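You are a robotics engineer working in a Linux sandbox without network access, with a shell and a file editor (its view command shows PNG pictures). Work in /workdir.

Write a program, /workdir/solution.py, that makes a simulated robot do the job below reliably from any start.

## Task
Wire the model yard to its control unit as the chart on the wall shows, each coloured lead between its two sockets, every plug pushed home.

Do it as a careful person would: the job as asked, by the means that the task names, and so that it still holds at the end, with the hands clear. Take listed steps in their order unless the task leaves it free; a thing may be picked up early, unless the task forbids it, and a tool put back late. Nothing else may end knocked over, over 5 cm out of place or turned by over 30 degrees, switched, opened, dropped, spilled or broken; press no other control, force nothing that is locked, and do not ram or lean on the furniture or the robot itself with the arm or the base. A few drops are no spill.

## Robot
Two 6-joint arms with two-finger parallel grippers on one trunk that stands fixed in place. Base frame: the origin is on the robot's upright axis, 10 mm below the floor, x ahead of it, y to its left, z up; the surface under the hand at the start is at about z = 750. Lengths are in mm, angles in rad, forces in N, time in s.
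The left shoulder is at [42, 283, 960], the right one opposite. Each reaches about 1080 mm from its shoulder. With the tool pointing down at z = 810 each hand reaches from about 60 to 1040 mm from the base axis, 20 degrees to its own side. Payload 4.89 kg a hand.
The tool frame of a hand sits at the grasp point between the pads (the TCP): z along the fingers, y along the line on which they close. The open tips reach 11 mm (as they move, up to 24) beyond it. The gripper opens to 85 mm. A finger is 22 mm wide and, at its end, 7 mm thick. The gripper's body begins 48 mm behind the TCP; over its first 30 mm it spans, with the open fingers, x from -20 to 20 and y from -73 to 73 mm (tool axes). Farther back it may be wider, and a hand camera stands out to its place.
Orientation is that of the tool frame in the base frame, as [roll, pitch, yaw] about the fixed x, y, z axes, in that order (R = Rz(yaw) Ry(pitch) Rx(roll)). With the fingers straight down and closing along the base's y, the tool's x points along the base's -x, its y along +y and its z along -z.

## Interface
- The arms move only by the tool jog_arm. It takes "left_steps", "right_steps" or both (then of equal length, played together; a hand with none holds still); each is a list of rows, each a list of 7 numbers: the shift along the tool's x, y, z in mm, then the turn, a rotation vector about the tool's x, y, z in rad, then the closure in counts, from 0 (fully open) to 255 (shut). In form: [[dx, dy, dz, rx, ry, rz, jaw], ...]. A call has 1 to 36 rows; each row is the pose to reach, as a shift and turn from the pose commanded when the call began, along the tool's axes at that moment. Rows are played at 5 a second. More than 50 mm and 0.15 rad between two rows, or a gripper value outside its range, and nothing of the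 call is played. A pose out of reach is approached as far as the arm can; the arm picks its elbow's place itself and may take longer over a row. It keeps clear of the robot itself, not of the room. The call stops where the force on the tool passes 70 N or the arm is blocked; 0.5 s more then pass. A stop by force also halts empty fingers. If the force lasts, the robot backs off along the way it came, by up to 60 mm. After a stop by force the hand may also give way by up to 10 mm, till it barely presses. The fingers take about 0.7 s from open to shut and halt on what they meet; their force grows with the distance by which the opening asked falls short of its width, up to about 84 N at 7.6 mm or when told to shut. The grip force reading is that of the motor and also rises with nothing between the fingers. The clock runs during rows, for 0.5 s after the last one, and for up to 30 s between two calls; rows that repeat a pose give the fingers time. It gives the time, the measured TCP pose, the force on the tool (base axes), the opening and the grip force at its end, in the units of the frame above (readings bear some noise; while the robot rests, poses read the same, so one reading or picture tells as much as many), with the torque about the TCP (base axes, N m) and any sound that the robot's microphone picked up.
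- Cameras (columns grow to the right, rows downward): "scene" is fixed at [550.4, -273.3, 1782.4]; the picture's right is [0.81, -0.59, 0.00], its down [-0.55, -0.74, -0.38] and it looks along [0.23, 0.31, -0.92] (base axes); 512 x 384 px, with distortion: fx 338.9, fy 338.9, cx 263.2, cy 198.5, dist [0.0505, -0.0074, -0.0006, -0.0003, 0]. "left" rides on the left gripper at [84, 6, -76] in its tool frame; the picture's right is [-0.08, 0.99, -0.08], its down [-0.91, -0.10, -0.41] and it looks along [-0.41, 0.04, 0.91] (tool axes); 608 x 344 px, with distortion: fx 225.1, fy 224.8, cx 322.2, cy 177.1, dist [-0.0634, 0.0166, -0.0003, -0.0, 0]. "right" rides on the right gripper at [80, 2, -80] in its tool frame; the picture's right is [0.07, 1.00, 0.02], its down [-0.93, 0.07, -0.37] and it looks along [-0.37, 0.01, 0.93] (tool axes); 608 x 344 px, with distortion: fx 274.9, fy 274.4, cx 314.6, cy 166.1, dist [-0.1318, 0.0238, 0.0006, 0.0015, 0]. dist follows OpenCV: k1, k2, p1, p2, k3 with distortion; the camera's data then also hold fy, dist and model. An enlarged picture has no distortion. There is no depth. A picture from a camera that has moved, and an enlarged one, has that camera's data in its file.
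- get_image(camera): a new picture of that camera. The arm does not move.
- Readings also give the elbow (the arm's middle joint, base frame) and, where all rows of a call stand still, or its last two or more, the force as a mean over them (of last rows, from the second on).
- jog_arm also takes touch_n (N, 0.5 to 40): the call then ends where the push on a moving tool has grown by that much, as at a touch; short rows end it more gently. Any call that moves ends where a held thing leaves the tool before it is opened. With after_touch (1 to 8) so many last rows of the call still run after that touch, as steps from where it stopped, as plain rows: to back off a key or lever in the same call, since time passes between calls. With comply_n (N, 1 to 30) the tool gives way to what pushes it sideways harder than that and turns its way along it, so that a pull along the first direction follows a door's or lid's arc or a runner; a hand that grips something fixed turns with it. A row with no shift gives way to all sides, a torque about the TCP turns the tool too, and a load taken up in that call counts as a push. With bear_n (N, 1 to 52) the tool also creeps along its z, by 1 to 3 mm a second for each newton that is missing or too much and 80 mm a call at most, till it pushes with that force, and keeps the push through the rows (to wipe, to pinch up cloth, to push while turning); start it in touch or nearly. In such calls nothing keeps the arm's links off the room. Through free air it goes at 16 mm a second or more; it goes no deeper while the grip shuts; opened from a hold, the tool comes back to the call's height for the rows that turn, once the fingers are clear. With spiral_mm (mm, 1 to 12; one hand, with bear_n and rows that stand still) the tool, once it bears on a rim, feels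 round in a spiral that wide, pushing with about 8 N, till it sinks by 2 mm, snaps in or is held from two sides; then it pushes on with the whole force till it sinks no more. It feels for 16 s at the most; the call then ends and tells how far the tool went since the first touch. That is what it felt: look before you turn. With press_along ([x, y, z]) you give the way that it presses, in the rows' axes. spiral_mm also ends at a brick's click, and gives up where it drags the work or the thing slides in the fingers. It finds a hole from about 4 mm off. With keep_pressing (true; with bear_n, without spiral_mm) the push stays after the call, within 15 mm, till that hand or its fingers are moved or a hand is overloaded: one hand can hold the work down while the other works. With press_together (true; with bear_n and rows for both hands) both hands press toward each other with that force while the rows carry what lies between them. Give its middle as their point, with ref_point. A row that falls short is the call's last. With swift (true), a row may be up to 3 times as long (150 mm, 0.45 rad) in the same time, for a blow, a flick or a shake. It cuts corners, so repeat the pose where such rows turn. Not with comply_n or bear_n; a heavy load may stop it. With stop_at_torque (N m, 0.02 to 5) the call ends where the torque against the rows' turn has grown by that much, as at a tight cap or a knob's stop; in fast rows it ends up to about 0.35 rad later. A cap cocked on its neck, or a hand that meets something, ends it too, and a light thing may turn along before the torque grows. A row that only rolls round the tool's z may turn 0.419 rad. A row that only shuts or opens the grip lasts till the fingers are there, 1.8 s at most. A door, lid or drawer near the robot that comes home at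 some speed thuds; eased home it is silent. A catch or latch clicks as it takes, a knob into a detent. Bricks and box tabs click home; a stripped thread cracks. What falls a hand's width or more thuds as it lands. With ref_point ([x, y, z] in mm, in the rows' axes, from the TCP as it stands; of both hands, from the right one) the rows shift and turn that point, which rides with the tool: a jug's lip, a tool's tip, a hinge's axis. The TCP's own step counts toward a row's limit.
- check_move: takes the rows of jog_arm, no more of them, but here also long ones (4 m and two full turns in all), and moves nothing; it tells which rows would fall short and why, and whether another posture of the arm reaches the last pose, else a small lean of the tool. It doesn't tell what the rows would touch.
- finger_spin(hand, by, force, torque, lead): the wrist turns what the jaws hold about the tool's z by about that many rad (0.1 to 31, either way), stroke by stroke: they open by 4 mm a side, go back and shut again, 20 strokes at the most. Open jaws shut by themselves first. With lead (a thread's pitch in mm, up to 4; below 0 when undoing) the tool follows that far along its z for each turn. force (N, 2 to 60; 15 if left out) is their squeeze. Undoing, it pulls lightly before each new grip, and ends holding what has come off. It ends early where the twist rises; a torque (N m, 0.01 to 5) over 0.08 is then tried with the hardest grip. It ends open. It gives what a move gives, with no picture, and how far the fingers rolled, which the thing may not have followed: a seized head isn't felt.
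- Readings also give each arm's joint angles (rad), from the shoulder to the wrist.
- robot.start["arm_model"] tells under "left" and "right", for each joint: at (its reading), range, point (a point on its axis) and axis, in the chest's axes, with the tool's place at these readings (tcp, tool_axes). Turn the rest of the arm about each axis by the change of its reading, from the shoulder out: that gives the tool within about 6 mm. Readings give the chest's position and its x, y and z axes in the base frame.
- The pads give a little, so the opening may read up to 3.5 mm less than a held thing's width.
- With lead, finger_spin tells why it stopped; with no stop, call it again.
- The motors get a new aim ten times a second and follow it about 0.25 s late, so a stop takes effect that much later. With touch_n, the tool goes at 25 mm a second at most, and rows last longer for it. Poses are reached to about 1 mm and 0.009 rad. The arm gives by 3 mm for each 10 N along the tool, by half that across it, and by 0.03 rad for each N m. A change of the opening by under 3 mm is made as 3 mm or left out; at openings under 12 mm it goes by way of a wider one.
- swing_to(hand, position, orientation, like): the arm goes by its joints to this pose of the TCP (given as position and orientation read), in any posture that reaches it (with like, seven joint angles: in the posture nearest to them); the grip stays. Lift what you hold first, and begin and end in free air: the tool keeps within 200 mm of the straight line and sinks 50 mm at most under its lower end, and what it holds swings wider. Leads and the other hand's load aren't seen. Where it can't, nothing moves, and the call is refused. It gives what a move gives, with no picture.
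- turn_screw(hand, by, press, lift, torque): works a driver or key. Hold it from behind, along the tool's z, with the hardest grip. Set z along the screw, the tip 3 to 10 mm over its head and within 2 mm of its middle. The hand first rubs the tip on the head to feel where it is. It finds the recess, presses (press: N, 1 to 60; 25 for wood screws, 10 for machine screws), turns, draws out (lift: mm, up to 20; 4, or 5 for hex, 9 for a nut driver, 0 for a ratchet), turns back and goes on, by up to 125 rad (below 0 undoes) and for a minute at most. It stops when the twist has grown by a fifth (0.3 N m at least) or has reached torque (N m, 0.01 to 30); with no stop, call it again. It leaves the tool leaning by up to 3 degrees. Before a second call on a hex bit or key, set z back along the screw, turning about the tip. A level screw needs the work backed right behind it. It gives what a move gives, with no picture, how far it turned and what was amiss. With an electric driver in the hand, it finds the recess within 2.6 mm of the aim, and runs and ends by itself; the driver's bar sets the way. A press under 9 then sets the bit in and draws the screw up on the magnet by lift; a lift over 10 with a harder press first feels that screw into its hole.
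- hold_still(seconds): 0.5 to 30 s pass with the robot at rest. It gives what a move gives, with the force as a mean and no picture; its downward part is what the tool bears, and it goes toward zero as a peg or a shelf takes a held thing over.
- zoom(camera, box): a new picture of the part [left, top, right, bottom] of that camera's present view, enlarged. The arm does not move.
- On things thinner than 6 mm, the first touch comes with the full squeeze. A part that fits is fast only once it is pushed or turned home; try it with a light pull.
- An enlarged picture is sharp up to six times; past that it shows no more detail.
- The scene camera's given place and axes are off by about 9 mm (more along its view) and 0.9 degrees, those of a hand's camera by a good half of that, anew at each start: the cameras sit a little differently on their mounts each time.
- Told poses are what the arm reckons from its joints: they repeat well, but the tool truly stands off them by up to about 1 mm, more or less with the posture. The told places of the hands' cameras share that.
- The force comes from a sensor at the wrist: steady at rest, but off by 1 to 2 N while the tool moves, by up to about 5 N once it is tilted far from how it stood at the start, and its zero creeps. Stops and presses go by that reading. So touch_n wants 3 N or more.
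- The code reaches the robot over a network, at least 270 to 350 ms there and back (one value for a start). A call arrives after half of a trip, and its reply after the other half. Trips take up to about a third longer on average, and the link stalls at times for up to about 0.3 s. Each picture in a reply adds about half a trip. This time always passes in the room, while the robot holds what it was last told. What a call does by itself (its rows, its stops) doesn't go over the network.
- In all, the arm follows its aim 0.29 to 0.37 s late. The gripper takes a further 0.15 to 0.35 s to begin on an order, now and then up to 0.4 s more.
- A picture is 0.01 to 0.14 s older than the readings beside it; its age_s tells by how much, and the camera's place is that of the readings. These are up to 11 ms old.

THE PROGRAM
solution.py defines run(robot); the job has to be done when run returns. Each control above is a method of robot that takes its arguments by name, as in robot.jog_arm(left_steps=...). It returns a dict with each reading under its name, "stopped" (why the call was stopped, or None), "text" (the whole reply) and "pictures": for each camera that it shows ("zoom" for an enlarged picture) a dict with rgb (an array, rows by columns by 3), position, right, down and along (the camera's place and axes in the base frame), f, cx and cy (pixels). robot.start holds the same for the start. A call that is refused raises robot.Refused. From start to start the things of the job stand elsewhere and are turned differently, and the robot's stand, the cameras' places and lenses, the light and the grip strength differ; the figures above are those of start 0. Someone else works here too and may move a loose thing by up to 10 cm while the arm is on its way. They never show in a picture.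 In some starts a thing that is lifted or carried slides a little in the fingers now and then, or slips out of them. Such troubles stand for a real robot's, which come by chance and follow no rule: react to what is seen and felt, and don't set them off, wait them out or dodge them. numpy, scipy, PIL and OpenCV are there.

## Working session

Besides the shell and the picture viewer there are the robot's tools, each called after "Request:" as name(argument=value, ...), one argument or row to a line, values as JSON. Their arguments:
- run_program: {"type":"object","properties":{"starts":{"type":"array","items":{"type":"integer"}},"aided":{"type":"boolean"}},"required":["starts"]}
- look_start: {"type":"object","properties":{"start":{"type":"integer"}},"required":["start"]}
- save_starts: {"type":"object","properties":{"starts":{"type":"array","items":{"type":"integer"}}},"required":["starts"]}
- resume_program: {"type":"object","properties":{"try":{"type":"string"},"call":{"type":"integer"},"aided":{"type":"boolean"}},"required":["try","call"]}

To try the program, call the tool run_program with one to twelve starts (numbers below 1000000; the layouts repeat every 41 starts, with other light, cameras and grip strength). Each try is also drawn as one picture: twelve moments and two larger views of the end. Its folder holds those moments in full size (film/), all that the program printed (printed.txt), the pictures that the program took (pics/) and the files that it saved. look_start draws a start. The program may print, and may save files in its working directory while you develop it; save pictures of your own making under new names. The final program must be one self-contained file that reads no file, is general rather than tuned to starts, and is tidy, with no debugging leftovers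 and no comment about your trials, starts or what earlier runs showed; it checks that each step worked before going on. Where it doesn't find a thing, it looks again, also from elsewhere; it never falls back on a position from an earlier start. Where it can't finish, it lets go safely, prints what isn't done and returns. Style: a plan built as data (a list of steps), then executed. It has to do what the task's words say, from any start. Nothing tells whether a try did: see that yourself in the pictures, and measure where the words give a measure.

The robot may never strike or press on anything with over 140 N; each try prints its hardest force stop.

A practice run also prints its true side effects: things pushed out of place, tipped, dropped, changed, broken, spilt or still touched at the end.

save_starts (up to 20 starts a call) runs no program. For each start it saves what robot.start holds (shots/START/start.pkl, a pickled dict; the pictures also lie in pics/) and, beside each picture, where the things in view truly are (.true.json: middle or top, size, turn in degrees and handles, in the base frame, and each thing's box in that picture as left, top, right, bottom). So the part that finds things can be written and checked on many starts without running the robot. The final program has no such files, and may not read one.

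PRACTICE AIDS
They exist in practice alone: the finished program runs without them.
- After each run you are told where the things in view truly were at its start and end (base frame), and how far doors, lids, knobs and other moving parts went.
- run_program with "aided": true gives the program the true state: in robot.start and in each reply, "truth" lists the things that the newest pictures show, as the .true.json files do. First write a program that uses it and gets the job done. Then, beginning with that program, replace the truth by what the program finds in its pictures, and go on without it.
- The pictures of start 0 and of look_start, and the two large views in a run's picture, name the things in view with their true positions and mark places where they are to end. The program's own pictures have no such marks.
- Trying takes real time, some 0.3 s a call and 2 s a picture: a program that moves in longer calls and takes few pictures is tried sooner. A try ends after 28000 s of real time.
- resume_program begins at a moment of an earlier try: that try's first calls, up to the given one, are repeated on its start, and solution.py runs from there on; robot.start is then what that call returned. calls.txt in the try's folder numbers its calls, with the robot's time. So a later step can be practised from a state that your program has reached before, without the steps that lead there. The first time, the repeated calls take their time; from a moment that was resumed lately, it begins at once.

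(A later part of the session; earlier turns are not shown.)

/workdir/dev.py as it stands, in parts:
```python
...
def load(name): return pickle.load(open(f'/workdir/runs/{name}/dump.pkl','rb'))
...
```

```bash
cd /workdir && md5sum solution.py && for s in $(seq 24 35); do echo "== $s"; cat runs/040_start$s/printed.txt; done; ls runs/040_start24 runs/040_start24/film; ls runs/040_start24/pics | tail -12; tail -22 runs/040_start24/calls.txt | cut -c1-200
```

```text
5dead3dc37dc712239ed3b80e076a177  solution.py
== 24
== 25
== 26
== 27
== 28
== 29
== 30
fetch: the fingers shut on 0.3 mm
fetch: the white cord cannot be gripped where it was seen
== 31
== 32
plug_in: the fingers came down on something
== 33
== 34
== 35
fetch: other leads lie in the yellow lead's place
runs/040_start24:
calls.txt
film
film.png
pics
printed.txt
solution.py

runs/040_start24/film:
00_0s.png
01_38s.png
02_78s.png
03_116s.png
04_181s.png
05_261s.png
06_328s.png
07_466s.png
08_640s.png
09_791s.png
10_930s.png
11_1037s.png
504_zoom.json
504_zoom.png
520_zoom.json
520_zoom.png
543_zoom.json
543_zoom.png
545_zoom.json
545_zoom.png
548_zoom.json
548_zoom.png
550_zoom.json
550_zoom.png
476 996.0 s jog_arm
477 997.1 s jog_arm
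478 998.3 s jog_arm
479 1001.2 s jog_arm
480 1003.3 s jog_arm
481 1005.3 s jog_arm
482 1007.6 s jog_arm
483 1010.4 s jog_arm
484 1012.1 s jog_arm
485 1013.5 s jog_arm
486 1015.4 s jog_arm
487 1017.2 s jog_arm
488 1018.7 s jog_arm
489 1019.1 s zoom
490 1021.4 s jog_arm
491 1021.7 s zoom
492 1026.4 s jog_arm
493 1030.0 s jog_arm
494 1030.3 s zoom
495 1032.6 s jog_arm
496 1032.9 s zoom
497 1036.8 s jog_arm
```

View /workdir/runs/040_start25/film.png

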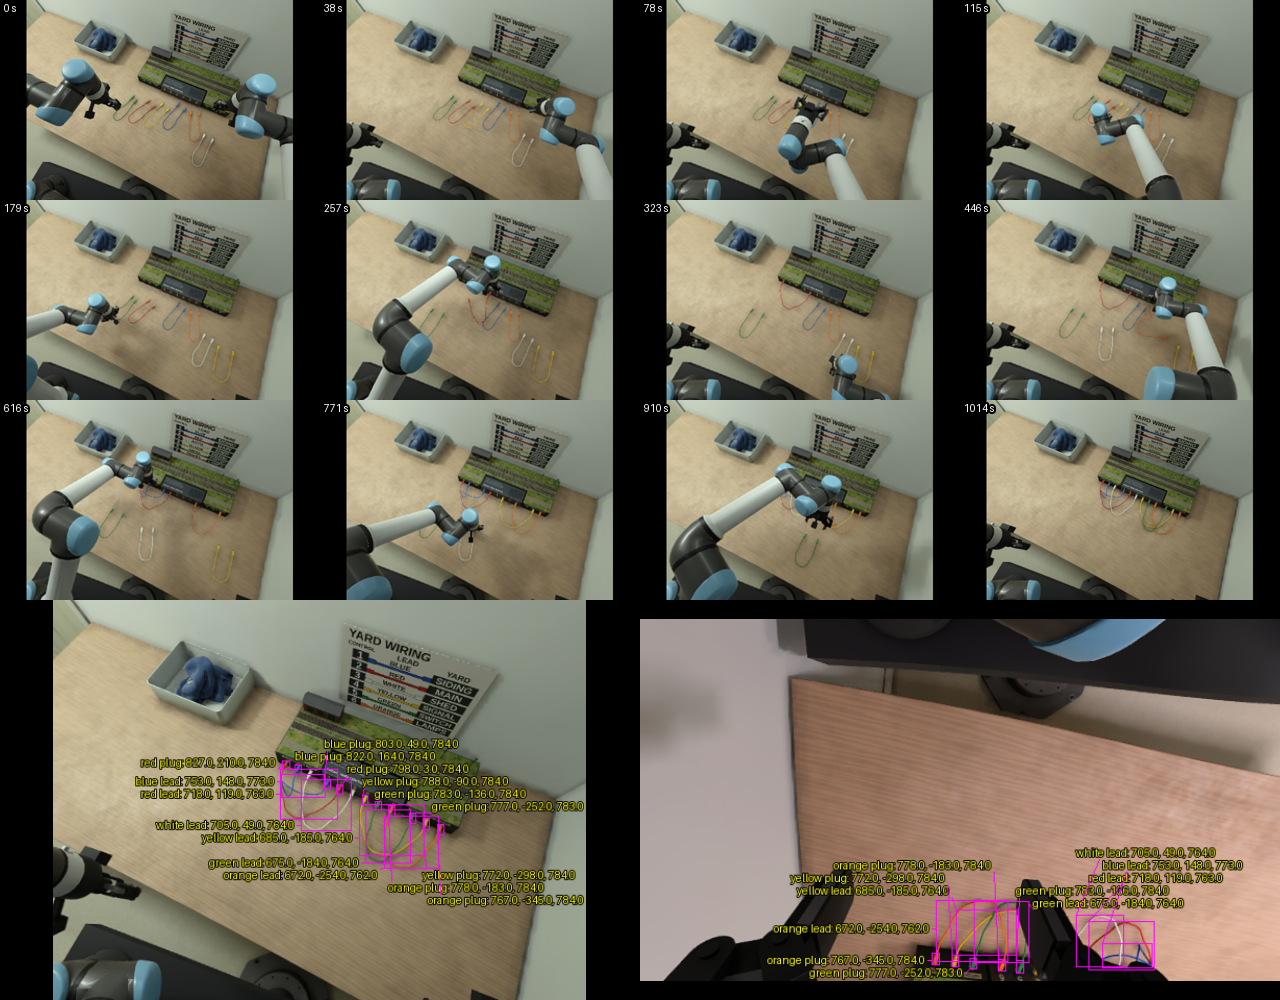

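```bash
cd /workdir && cat > ends.py <<'E'
import sys, glob, cv2, numpy as np
run=sys.argv[1]; starts=sys.argv[2:]
rows=[]
for s in starts:
    fs=sorted(glob.glob(f'runs/{run}_start{s}/pics/*_zoom.png'), key=lambda f:int(f.split('/')[-1].split('_')[0]))[-4:]
    ims=[cv2.resize(cv2.imread(fs[k]),(400,210),interpolation=cv2.INTER_AREA) for k in (0,1,3,2)]
    row=np.hstack(ims); cv2.putText(row,s,(4,22),0,0.8,(255,0,255),2); rows.append(row)
for k in range(0,len(rows),4):
    cv2.imwrite(f'view/ends_{run}_{k//4}.png',np.vstack(rows[k:k+4]))
E
python ends.py 040 $(seq 24 35); ls view/ends_*
```

```text
view/ends_040_0.png
view/ends_040_1.png
view/ends_040_2.png
```

View /workdir/view/ends_040_0.png

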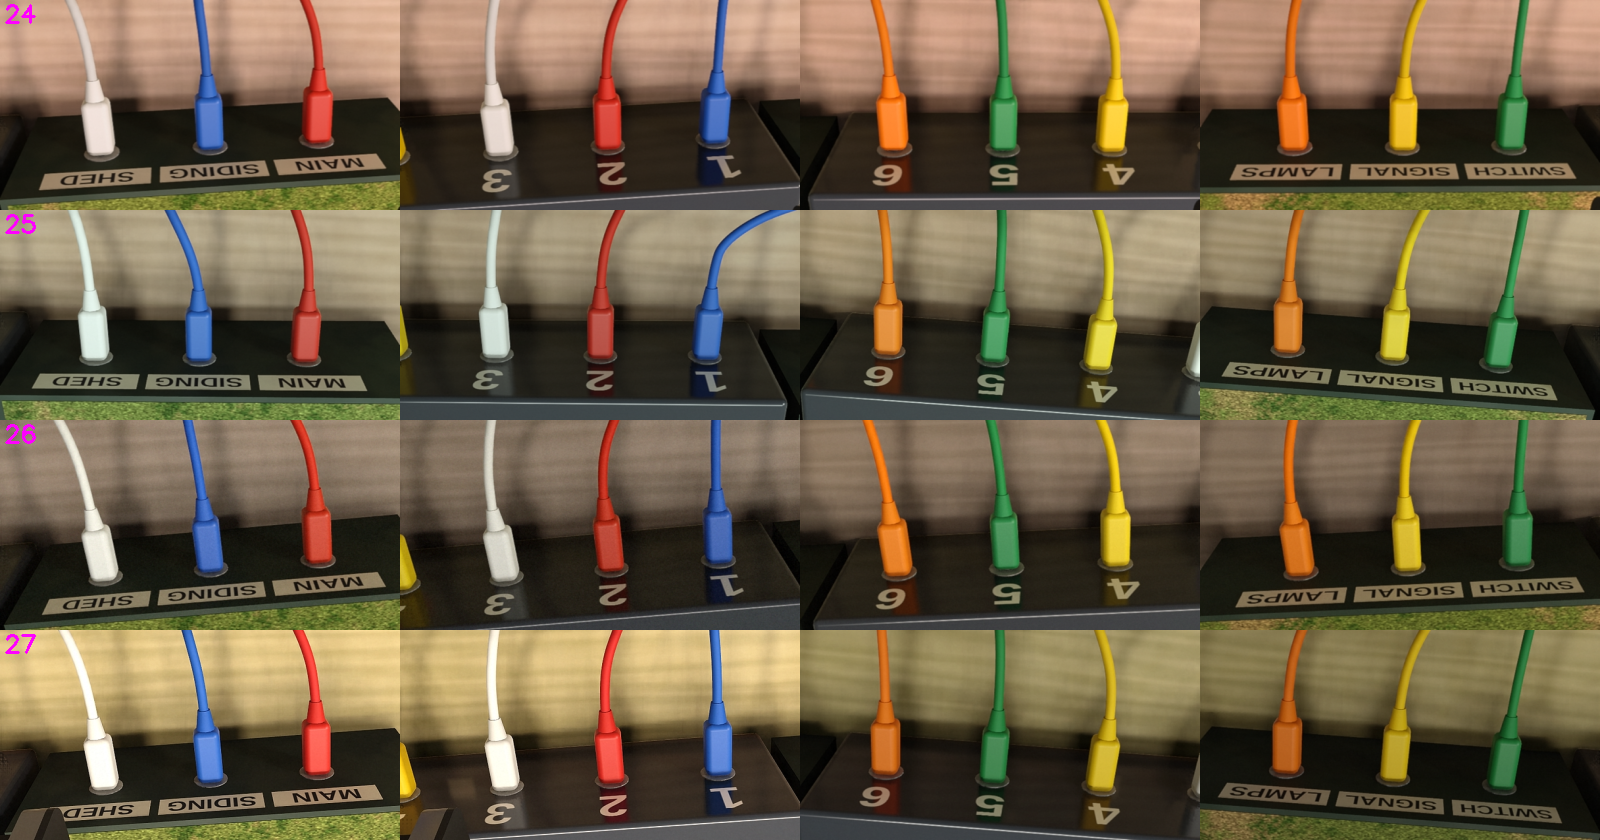

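View /workdir/view/ends_040_1.png

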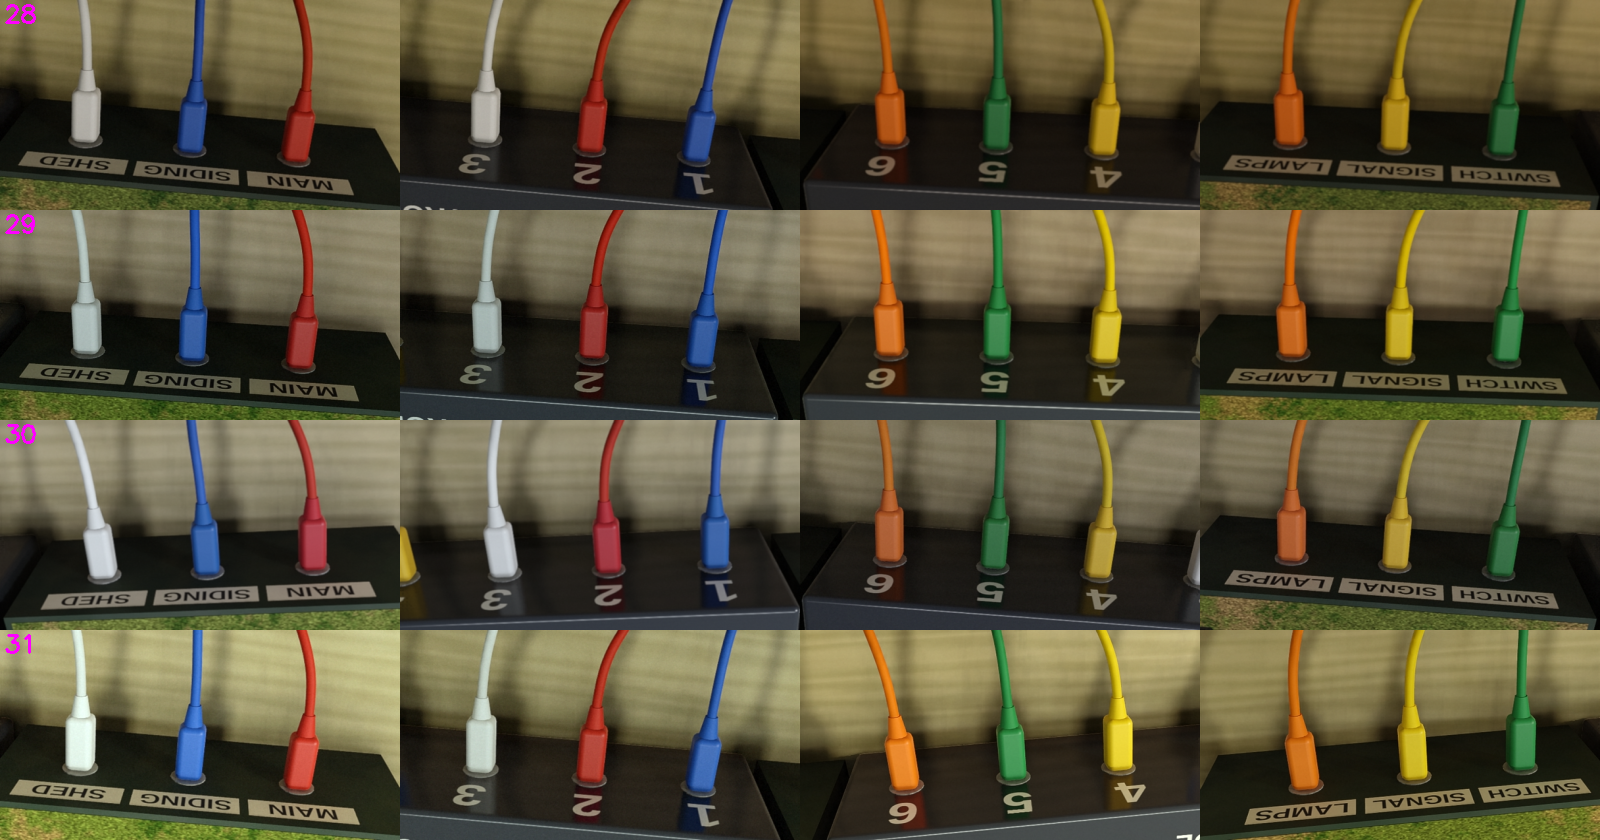

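View /workdir/view/ends_040_2.png

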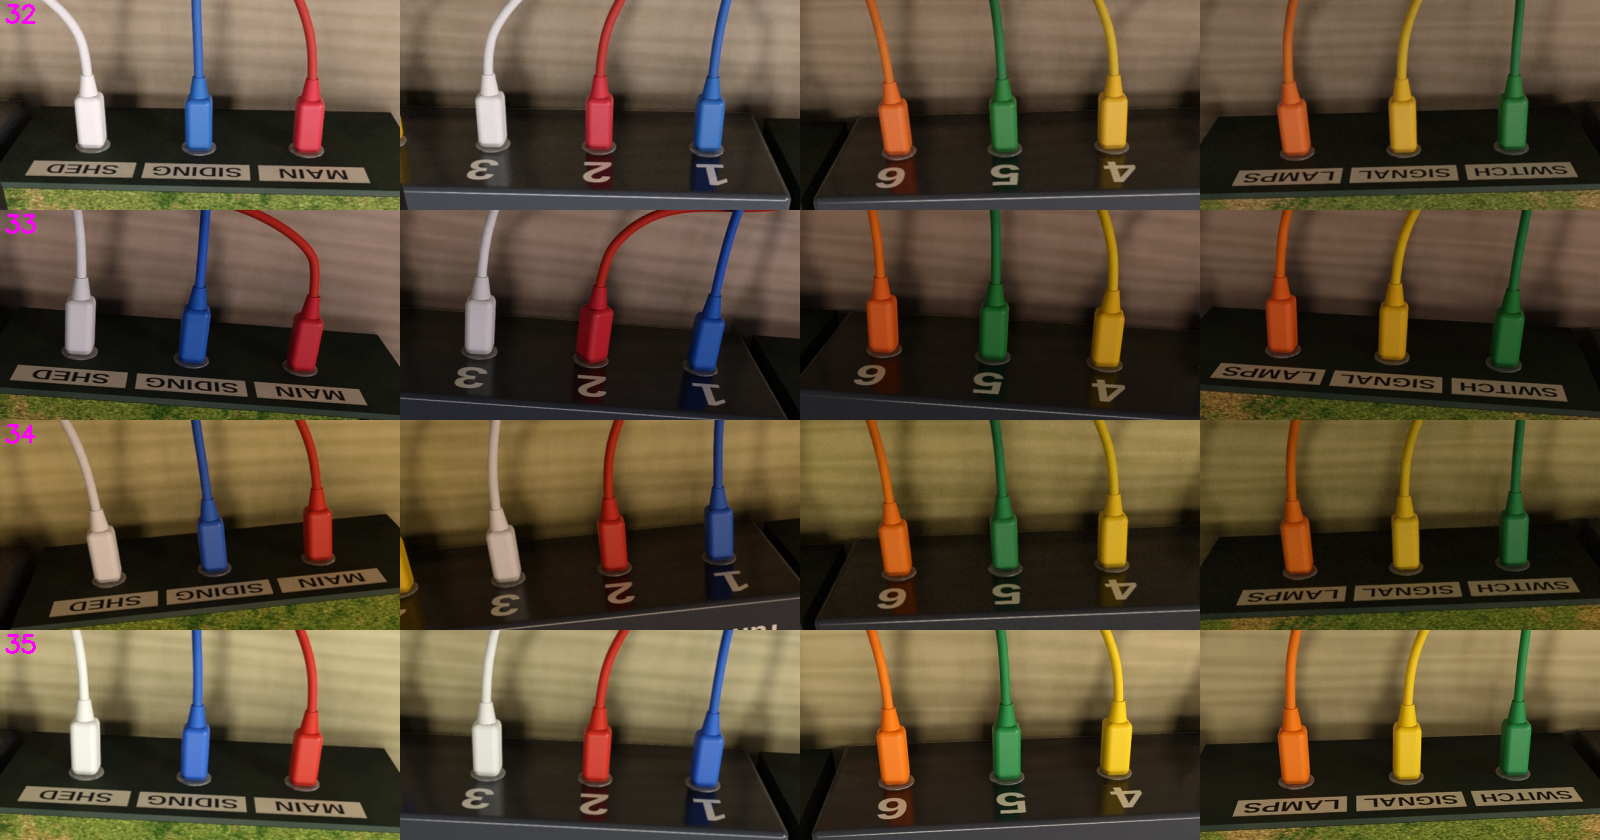

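Request:
run_program(
  starts=[36,37,38,39,40],
)

```text
start 36: the program ran to its end; ended at 1085 s after 505 calls; force stops 0; side effects: none; picture: runs/041_start36/film.png
truly, at the start (base frame, mm): green lead middle [668.0, 28.0, 738.0]; green plug middle [779.0, 46.0, 741.0], turned -95.0 degrees; green plug middle [774.0, -10.0, 741.0], turned -95.0 degrees; red lead middle [638.0, -99.0, 738.0]; red plug middle [737.0, -45.0, 741.0], turned -76.0 degrees; red plug middle [751.0, -99.0, 741.0], turned -76.0 degrees; yellow lead middle [667.0, -182.0, 738.0]; yellow plug middle [780.0, -172.0, 741.0], turned -100.0 degrees; yellow plug middle [770.0, -228.0, 741.0], turned -100.0 degrees; blue lead middle [638.0, -278.0, 738.0]; blue plug middle [748.0, -304.0, 741.0], turned -118.0 degrees; blue plug middle [721.0, -354.0, 741.0], turned -118.0 degrees; orange lead middle [563.0, -405.0, 738.0]; orange plug middle [675.0, -393.0, 741.0], turned -98.0 degrees; orange plug middle [666.0, -448.0, 741.0], turned -98.0 degrees; white lead middle [576.0, -592.0, 738.0]
truly, at the end (base frame, mm): green lead middle [697.0, -375.0, 757.0]; green plug middle [811.0, -342.0, 778.0], turned -104.0 degrees; green plug middle [785.0, -459.0, 778.0], turned -104.0 degrees; red lead middle [784.0, -75.0, 757.0]; red plug middle [904.0, 5.0, 778.0], turned -104.0 degrees; red plug middle [847.0, -203.0, 778.0], turned -105.0 degrees; yellow lead middle [707.0, -379.0, 758.0]; yellow plug middle [823.0, -296.0, 778.0], turned -104.0 degrees; yellow plug middle [774.0, -506.0, 778.0], turned -105.0 degrees; blue lead middle [774.0, -73.0, 756.0]; blue plug middle [892.0, -41.0, 778.0], turned -104.0 degrees; blue plug middle [859.0, -157.0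, 778.0], turned -104.0 degrees; orange lead middle [683.0, -446.0, 756.0]; orange plug middle [800.0, -389.0, 778.0], turned -104.0 degrees; orange plug middle [762.0, -552.0, 778.0], turned -105.0 degrees; white lead middle [760.0, -142.0, 758.0]

start 37: the program ran to its end; ended at 1119 s after 529 calls; force stops 0; side effects: none; picture: runs/041_start37/film.png
truly, at the start (base frame, mm): green lead middle [624.0, 272.0, 736.0]; green plug middle [736.0, 250.0, 739.0], turned -115.0 degrees; green plug middle [709.0, 201.0, 739.0], turned -114.0 degrees; red lead middle [711.0, 189.0, 736.0]; red plug middle [820.0, 163.0, 739.0], turned -118.0 degrees; red plug middle [794.0, 113.0, 739.0], turned -118.0 degrees; yellow lead middle [737.0, 4.0, 736.0]; yellow plug middle [849.0, 14.0, 739.0], turned -99.0 degrees; yellow plug middle [841.0, -41.0, 739.0], turned -99.0 degrees; blue lead middle [671.0, -157.0, 736.0]; blue plug middle [770.0, -103.0, 739.0], turned -76.0 degrees; blue plug middle [783.0, -158.0, 739.0], turned -76.0 degrees; orange lead middle [692.0, -250.0, 737.0]; orange plug middle [805.0, -223.0, 739.0], turned -87.0 degrees; orange plug middle [798.0, -276.0, 739.0], turned -93.0 degrees; white lead middle [704.0, -309.0, 736.0]
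truly, at the end (base frame, mm): green lead middle [753.0, -193.0, 754.0]; green plug middle [862.0, -146.0, 775.0], turned -96.0 degrees; green plug middle [852.0, -265.0, 775.0], turned -96.0 degrees; red lead middle [797.0, 115.0, 753.0]; red plug middle [904.0, 211.0, 775.0], turned -96.0 degrees; red plug middle [877.0, -3.0, 775.0], turned -96.0 degrees; yellow lead middle [763.0, -197.0, 755.0]; yellow plug middle [867.0, -98.0, 775.0], turned -95.0 degrees; yellow plug middle [847.0, -312.0, 775.0], turned -97.0 degrees; blue lead middle [787.0, 115.0, 753.0]; blue plug middle [899.0, 163.0, 775.0], turned -96.0 degrees; blue plug middle [882.0, 45.0, 775.0], turned -96.0 degrees; orange lead middle [749.0, -267.0, 753.0]; orange plug middle [857.0, -193.0, 775.0], turned -96.0 degrees; orange plug middle [842.0, -360.0, 775.0], turned -96.0 degrees; white lead middle [782.0, 45.0, 756.0]

start 38: the program ran to its end; ended at 1096 s after 499 calls; force stops 0; side effects: none; picture: runs/041_start38/film.png
truly, at the start (base frame, mm): green lead middle [642.0, 247.0, 750.0]; green plug middle [745.0, 293.0, 753.0], turned -80.0 degrees; green plug middle [755.0, 238.0, 753.0], turned -80.0 degrees; red lead middle [677.0, 120.0, 750.0]; red plug middle [784.0, 180.0, 753.0], turned -65.0 degrees; red plug middle [776.0, 125.0, 753.0], turned -68.0 degrees; yellow lead middle [716.0, 31.0, 750.0]; yellow plug middle [817.0, 72.0, 753.0], turned -80.0 degrees; yellow plug middle [832.0, 23.0, 753.0], turned -83.0 degrees; blue lead middle [735.0, -104.0, 750.0]; blue plug middle [812.0, -21.0, 753.0], turned -57.0 degrees; blue plug middle [842.0, -68.0, 753.0], turned -57.0 degrees; orange lead middle [733.0, -217.0, 750.0]; orange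 plug middle [837.0, -173.0, 753.0], turned -81.0 degrees; orange plug middle [845.0, -228.0, 753.0], turned -81.0 degrees; white lead middle [821.0, -421.0, 750.0]
truly, at the end (base frame, mm): green lead middle [785.0, -144.0, 769.0]; green plug middle [878.0, -68.0, 791.0], turned -80.0 degrees; green plug middle [901.0, -188.0, 791.0], turned -80.0 degrees; red lead middle [742.0, 172.0, 768.0]; red plug middle [816.0, 296.0, 791.0], turned -80.0 degrees; red plug middle [853.0, 78.0, 791.0], turned -80.0 degrees; yellow lead middle [796.0, -145.0, 770.0]; yellow plug middle [869.0, -19.0, 790.0], turned -80.0 degrees; yellow plug middle [909.0, -237.0, 791.0], turned -81.0 degrees; blue lead middle [730.0, 172.0, 769.0]; blue plug middle [824.0, 248.0, 791.0], turned -80.0 degrees; blue plug middle [844.0, 126.0, 791.0], turned -80.0 degrees; orange lead middle [803.0, -218.0, 768.0]; orange plug middle [887.0, -116.0, 791.0], turned -80.0 degrees; orange plug middle [917.0, -286.0, 790.0], turned -80.0 degrees; white lead middle [747.0, 97.0, 770.0]

start 39: the program ran to its end; ended at 1178 s after 565 calls; force stops 0; side effects: none; picture: runs/041_start39/film.png
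truly, at the start (base frame, mm): green lead middle [709.0, 254.0, 748.0]; green plug middle [780.0, 342.0, 751.0], turned -54.0 degrees; green plug middle [813.0, 296.0, 751.0], turned -53.0 degrees; red lead middle [663.0, 220.0, 750.0]; red plug middle [781.0, 244.0, 752.0], turned -98.0 degrees; red plug middle [751.0, 133.0, 751.0], turned -119.0 degrees; yellow lead middle [690.0, 48.0, 748.0]; yellow plug middle [777.0, 119.0, 751.0], turned -64.0 degrees; yellow plug middle [800.0, 69.0, 751.0], turned -68.0 degrees; blue lead middle [675.0, -14.0, 750.0]; blue plug middle [788.0, -14.0, 751.0], turned -104.0 degrees; blue plug middle [772.0, -68.0, 751.0], turned -103.0 degrees; orange lead middle [766.0, -166.0, 748.0]; orange plug middle [860.0, -106.0, 751.0], turned -72.0 degrees; orange plug middle [878.0, -159.0, 751.0], turned -72.0 degrees; white lead middle [810.0, -347.0, 748.0]
truly, at the end (base frame, mm): green lead middle [783.0, -92.0, 767.0]; green plug middle [877.0, -21.0, 788.0], turned -83.0 degrees; green plug middle [896.0, -137.0, 787.0], turned -83.0 degrees; red lead middle [756.0, 217.0, 765.0]; red plug middle [840.0, 332.0, 788.0], turned -83.0 degrees; red plug middle [860.0, 120.0, 788.0], turned -84.0 degrees; yellow lead middle [793.0, -92.0, 767.0]; yellow plug middle [872.0, 26.0, 788.0], turned -83.0 degrees; yellow plug middle [902.0, -184.0, 788.0], turned -83.0 degrees; blue lead middle [746.0, 219.0, 766.0]; blue plug middle [845.0, 285.0, 788.0], turned -83.0 degrees; blue plug middle [855.0, 167.0, 788.0], turned -83.0 degrees; orange lead middle [795.0, -162.0, 766.0]; orange plug middle [883.0, -68.0, 788.0], turned -83.0 degrees; orange plug middle [908.0, -231.0, 788.0], turned -83.0 degrees; white lead middle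 [758.0, 145.0, 767.0]

start 40: the program ran to its end; ended at 1148 s after 548 calls; force stops 0; side effects: none; picture: runs/041_start40/film.png
truly, at the start (base frame, mm): green lead middle [570.0, 164.0, 736.0]; green plug middle [688.0, 157.0, 738.0], turned -104.0 degrees; green plug middle [662.0, 104.0, 738.0], turned -106.0 degrees; red lead middle [595.0, 84.0, 735.0]; red plug middle [701.0, 44.0, 738.0], turned -124.0 degrees; red plug middle [669.0, -1.0, 738.0], turned -125.0 degrees; yellow lead middle [665.0, -16.0, 735.0]; yellow plug middle [777.0, -2.0, 738.0], turned -97.0 degrees; yellow plug middle [770.0, -57.0, 738.0], turned -97.0 degrees; blue lead middle [583.0, -134.0, 735.0]; blue plug middle [683.0, -80.0, 738.0], turned -76.0 degrees; blue plug middle [696.0, -134.0, 738.0], turned -76.0 degrees; orange lead middle [603.0, -258.0, 735.0]; orange plug middle [706.0, -306.0, 738.0], turned -129.0 degrees; orange plug middle [668.0, -351.0, 738.0], turned -129.0 degrees; white lead middle [631.0, -350.0, 735.0]
truly, at the end (base frame, mm): green lead middle [654.0, -269.0, 754.0]; green plug middle [764.0, -220.0, 775.0], turned -97.0 degrees; green plug middle [753.0, -342.0, 775.0], turned -96.0 degrees; red lead middle [700.0, 44.0, 753.0]; red plug middle [807.0, 142.0, 775.0], turned -96.0 degrees; red plug middle [780.0, -75.0, 775.0], turned -96.0 degrees; yellow lead middle [664.0, -271.0, 755.0]; yellow plug middle [769.0, -172.0, 775.0], turned -96.0 degrees; yellow plug middle [747.0, -390.0, 775.0], turned -97.0 degrees; blue lead middle [689.0, 45.0, 753.0]; blue plug middle [801.0, 93.0, 775.0], turned -96.0 degrees; blue plug middle [785.0, -27.0, 775.0], turned -96.0 degrees; orange lead middle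 [650.0, -343.0, 753.0]; orange plug middle [758.0, -269.0, 775.0], turned -96.0 degrees; orange plug middle [742.0, -438.0, 775.0], turned -97.0 degrees; white lead middle [685.0, -27.0, 755.0]
```

```bash
cd /workdir && for s in 36 37 38 39 40; do echo "== $s"; cat runs/041_start$s/printed.txt; done; python ends.py 041 36 37 38 39 40 && python - <<'E'
import glob, json, cv2, numpy as np
cv2.imwrite('view/ends_041.png', np.vstack([cv2.imread(f'view/ends_041_{k}.png') for k in (0,1)]))
ims=[]
for d in sorted(glob.glob('runs/04[01]_start*')):
    best=None
    for j in glob.glob(d+'/pics/*_zoom.json'):
        m=json.load(open(j)); m=m.get('camera',m) if isinstance(m.get('camera'),dict) else m
        z=m['along'][2]
        if best is None or z>best[0]: best=(z,j)
    im=cv2.imread(best[1][:-4]+'png'); im=cv2.resize(cv2.rotate(im,cv2.ROTATE_180),(320,215),interpolation=cv2.INTER_AREA)
    cv2.putText(im,d.split('start')[1],(4,22),0,0.8,(255,0,255),2); ims.append(im)
ims+= [np.zeros_like(ims[0])]*(-len(ims)%5)
cv2.imwrite('view/charts.png',np.vstack([np.hstack(ims[k:k+5]) for k in range(0,len(ims),5)]))
E
cmp solution.py runs/041_start40/solution.py && cmp solution.py runs/040_start24/solution.py && echo same; grep -nE "open\(|pickle|truth|imwrite|import os|# dev" solution.py
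```

```text
== 36
== 37
== 38
== 39
== 40
same
```

View /workdir/view/ends_041.png

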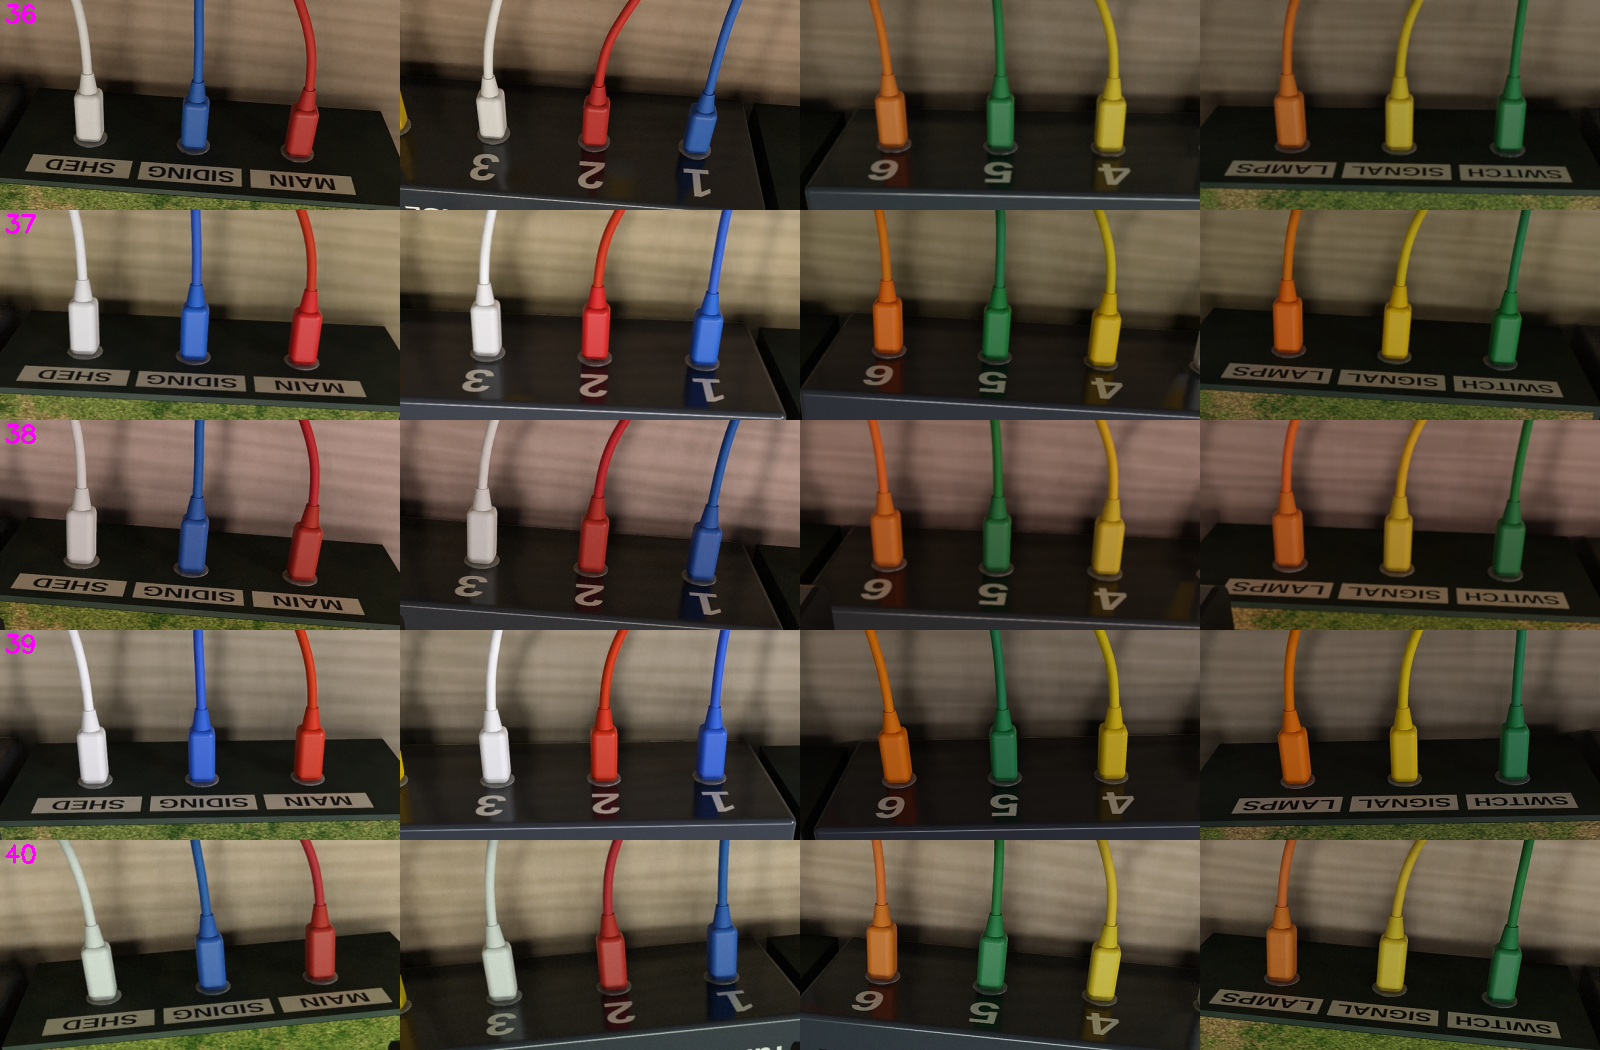

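View /workdir/view/charts.png

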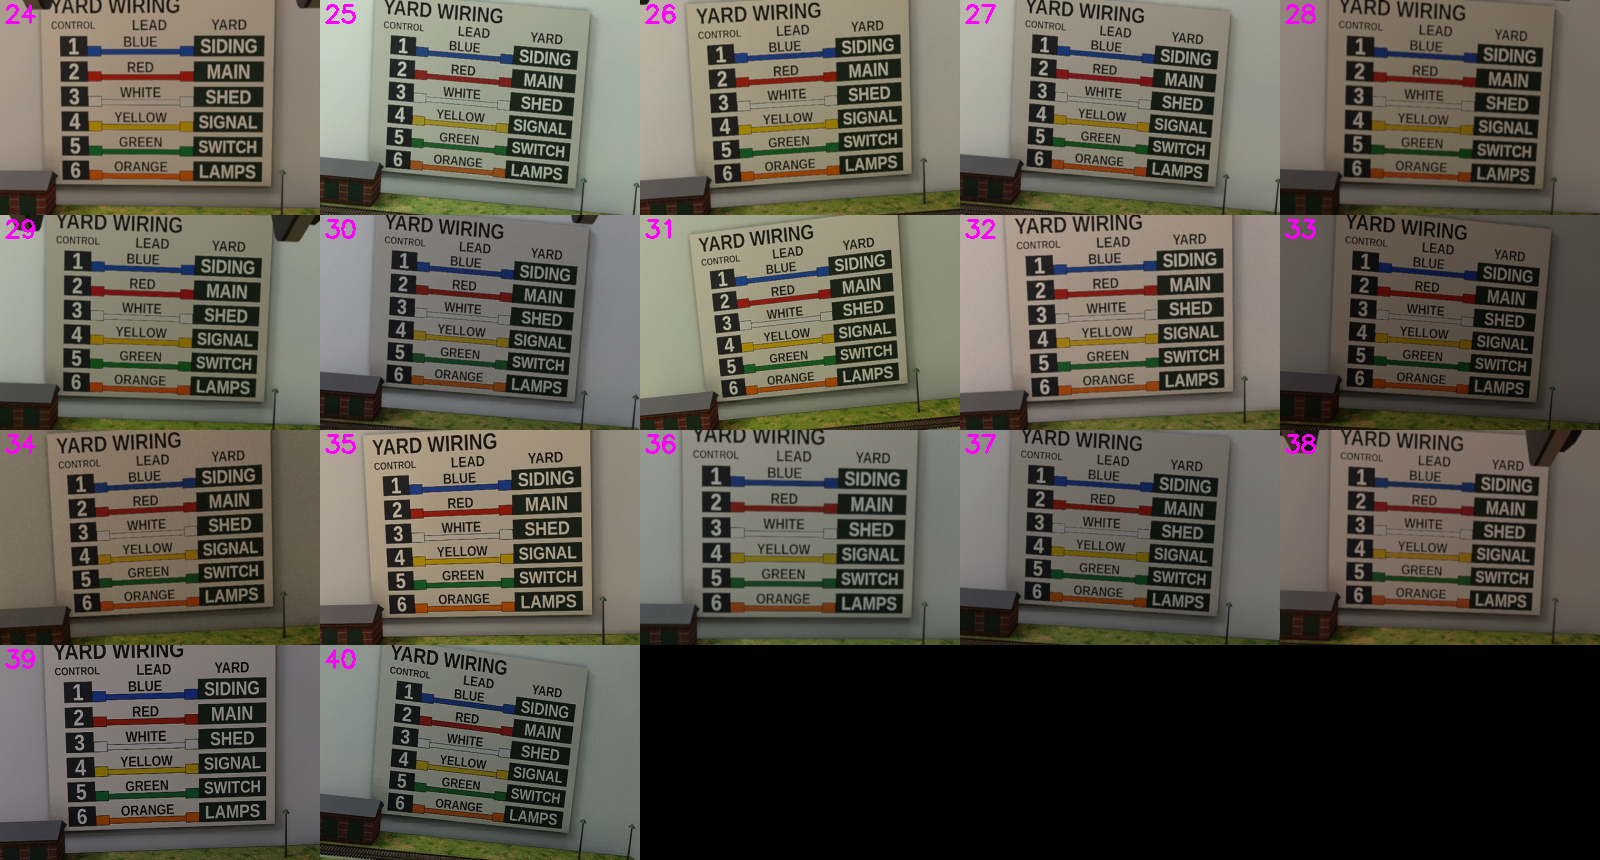

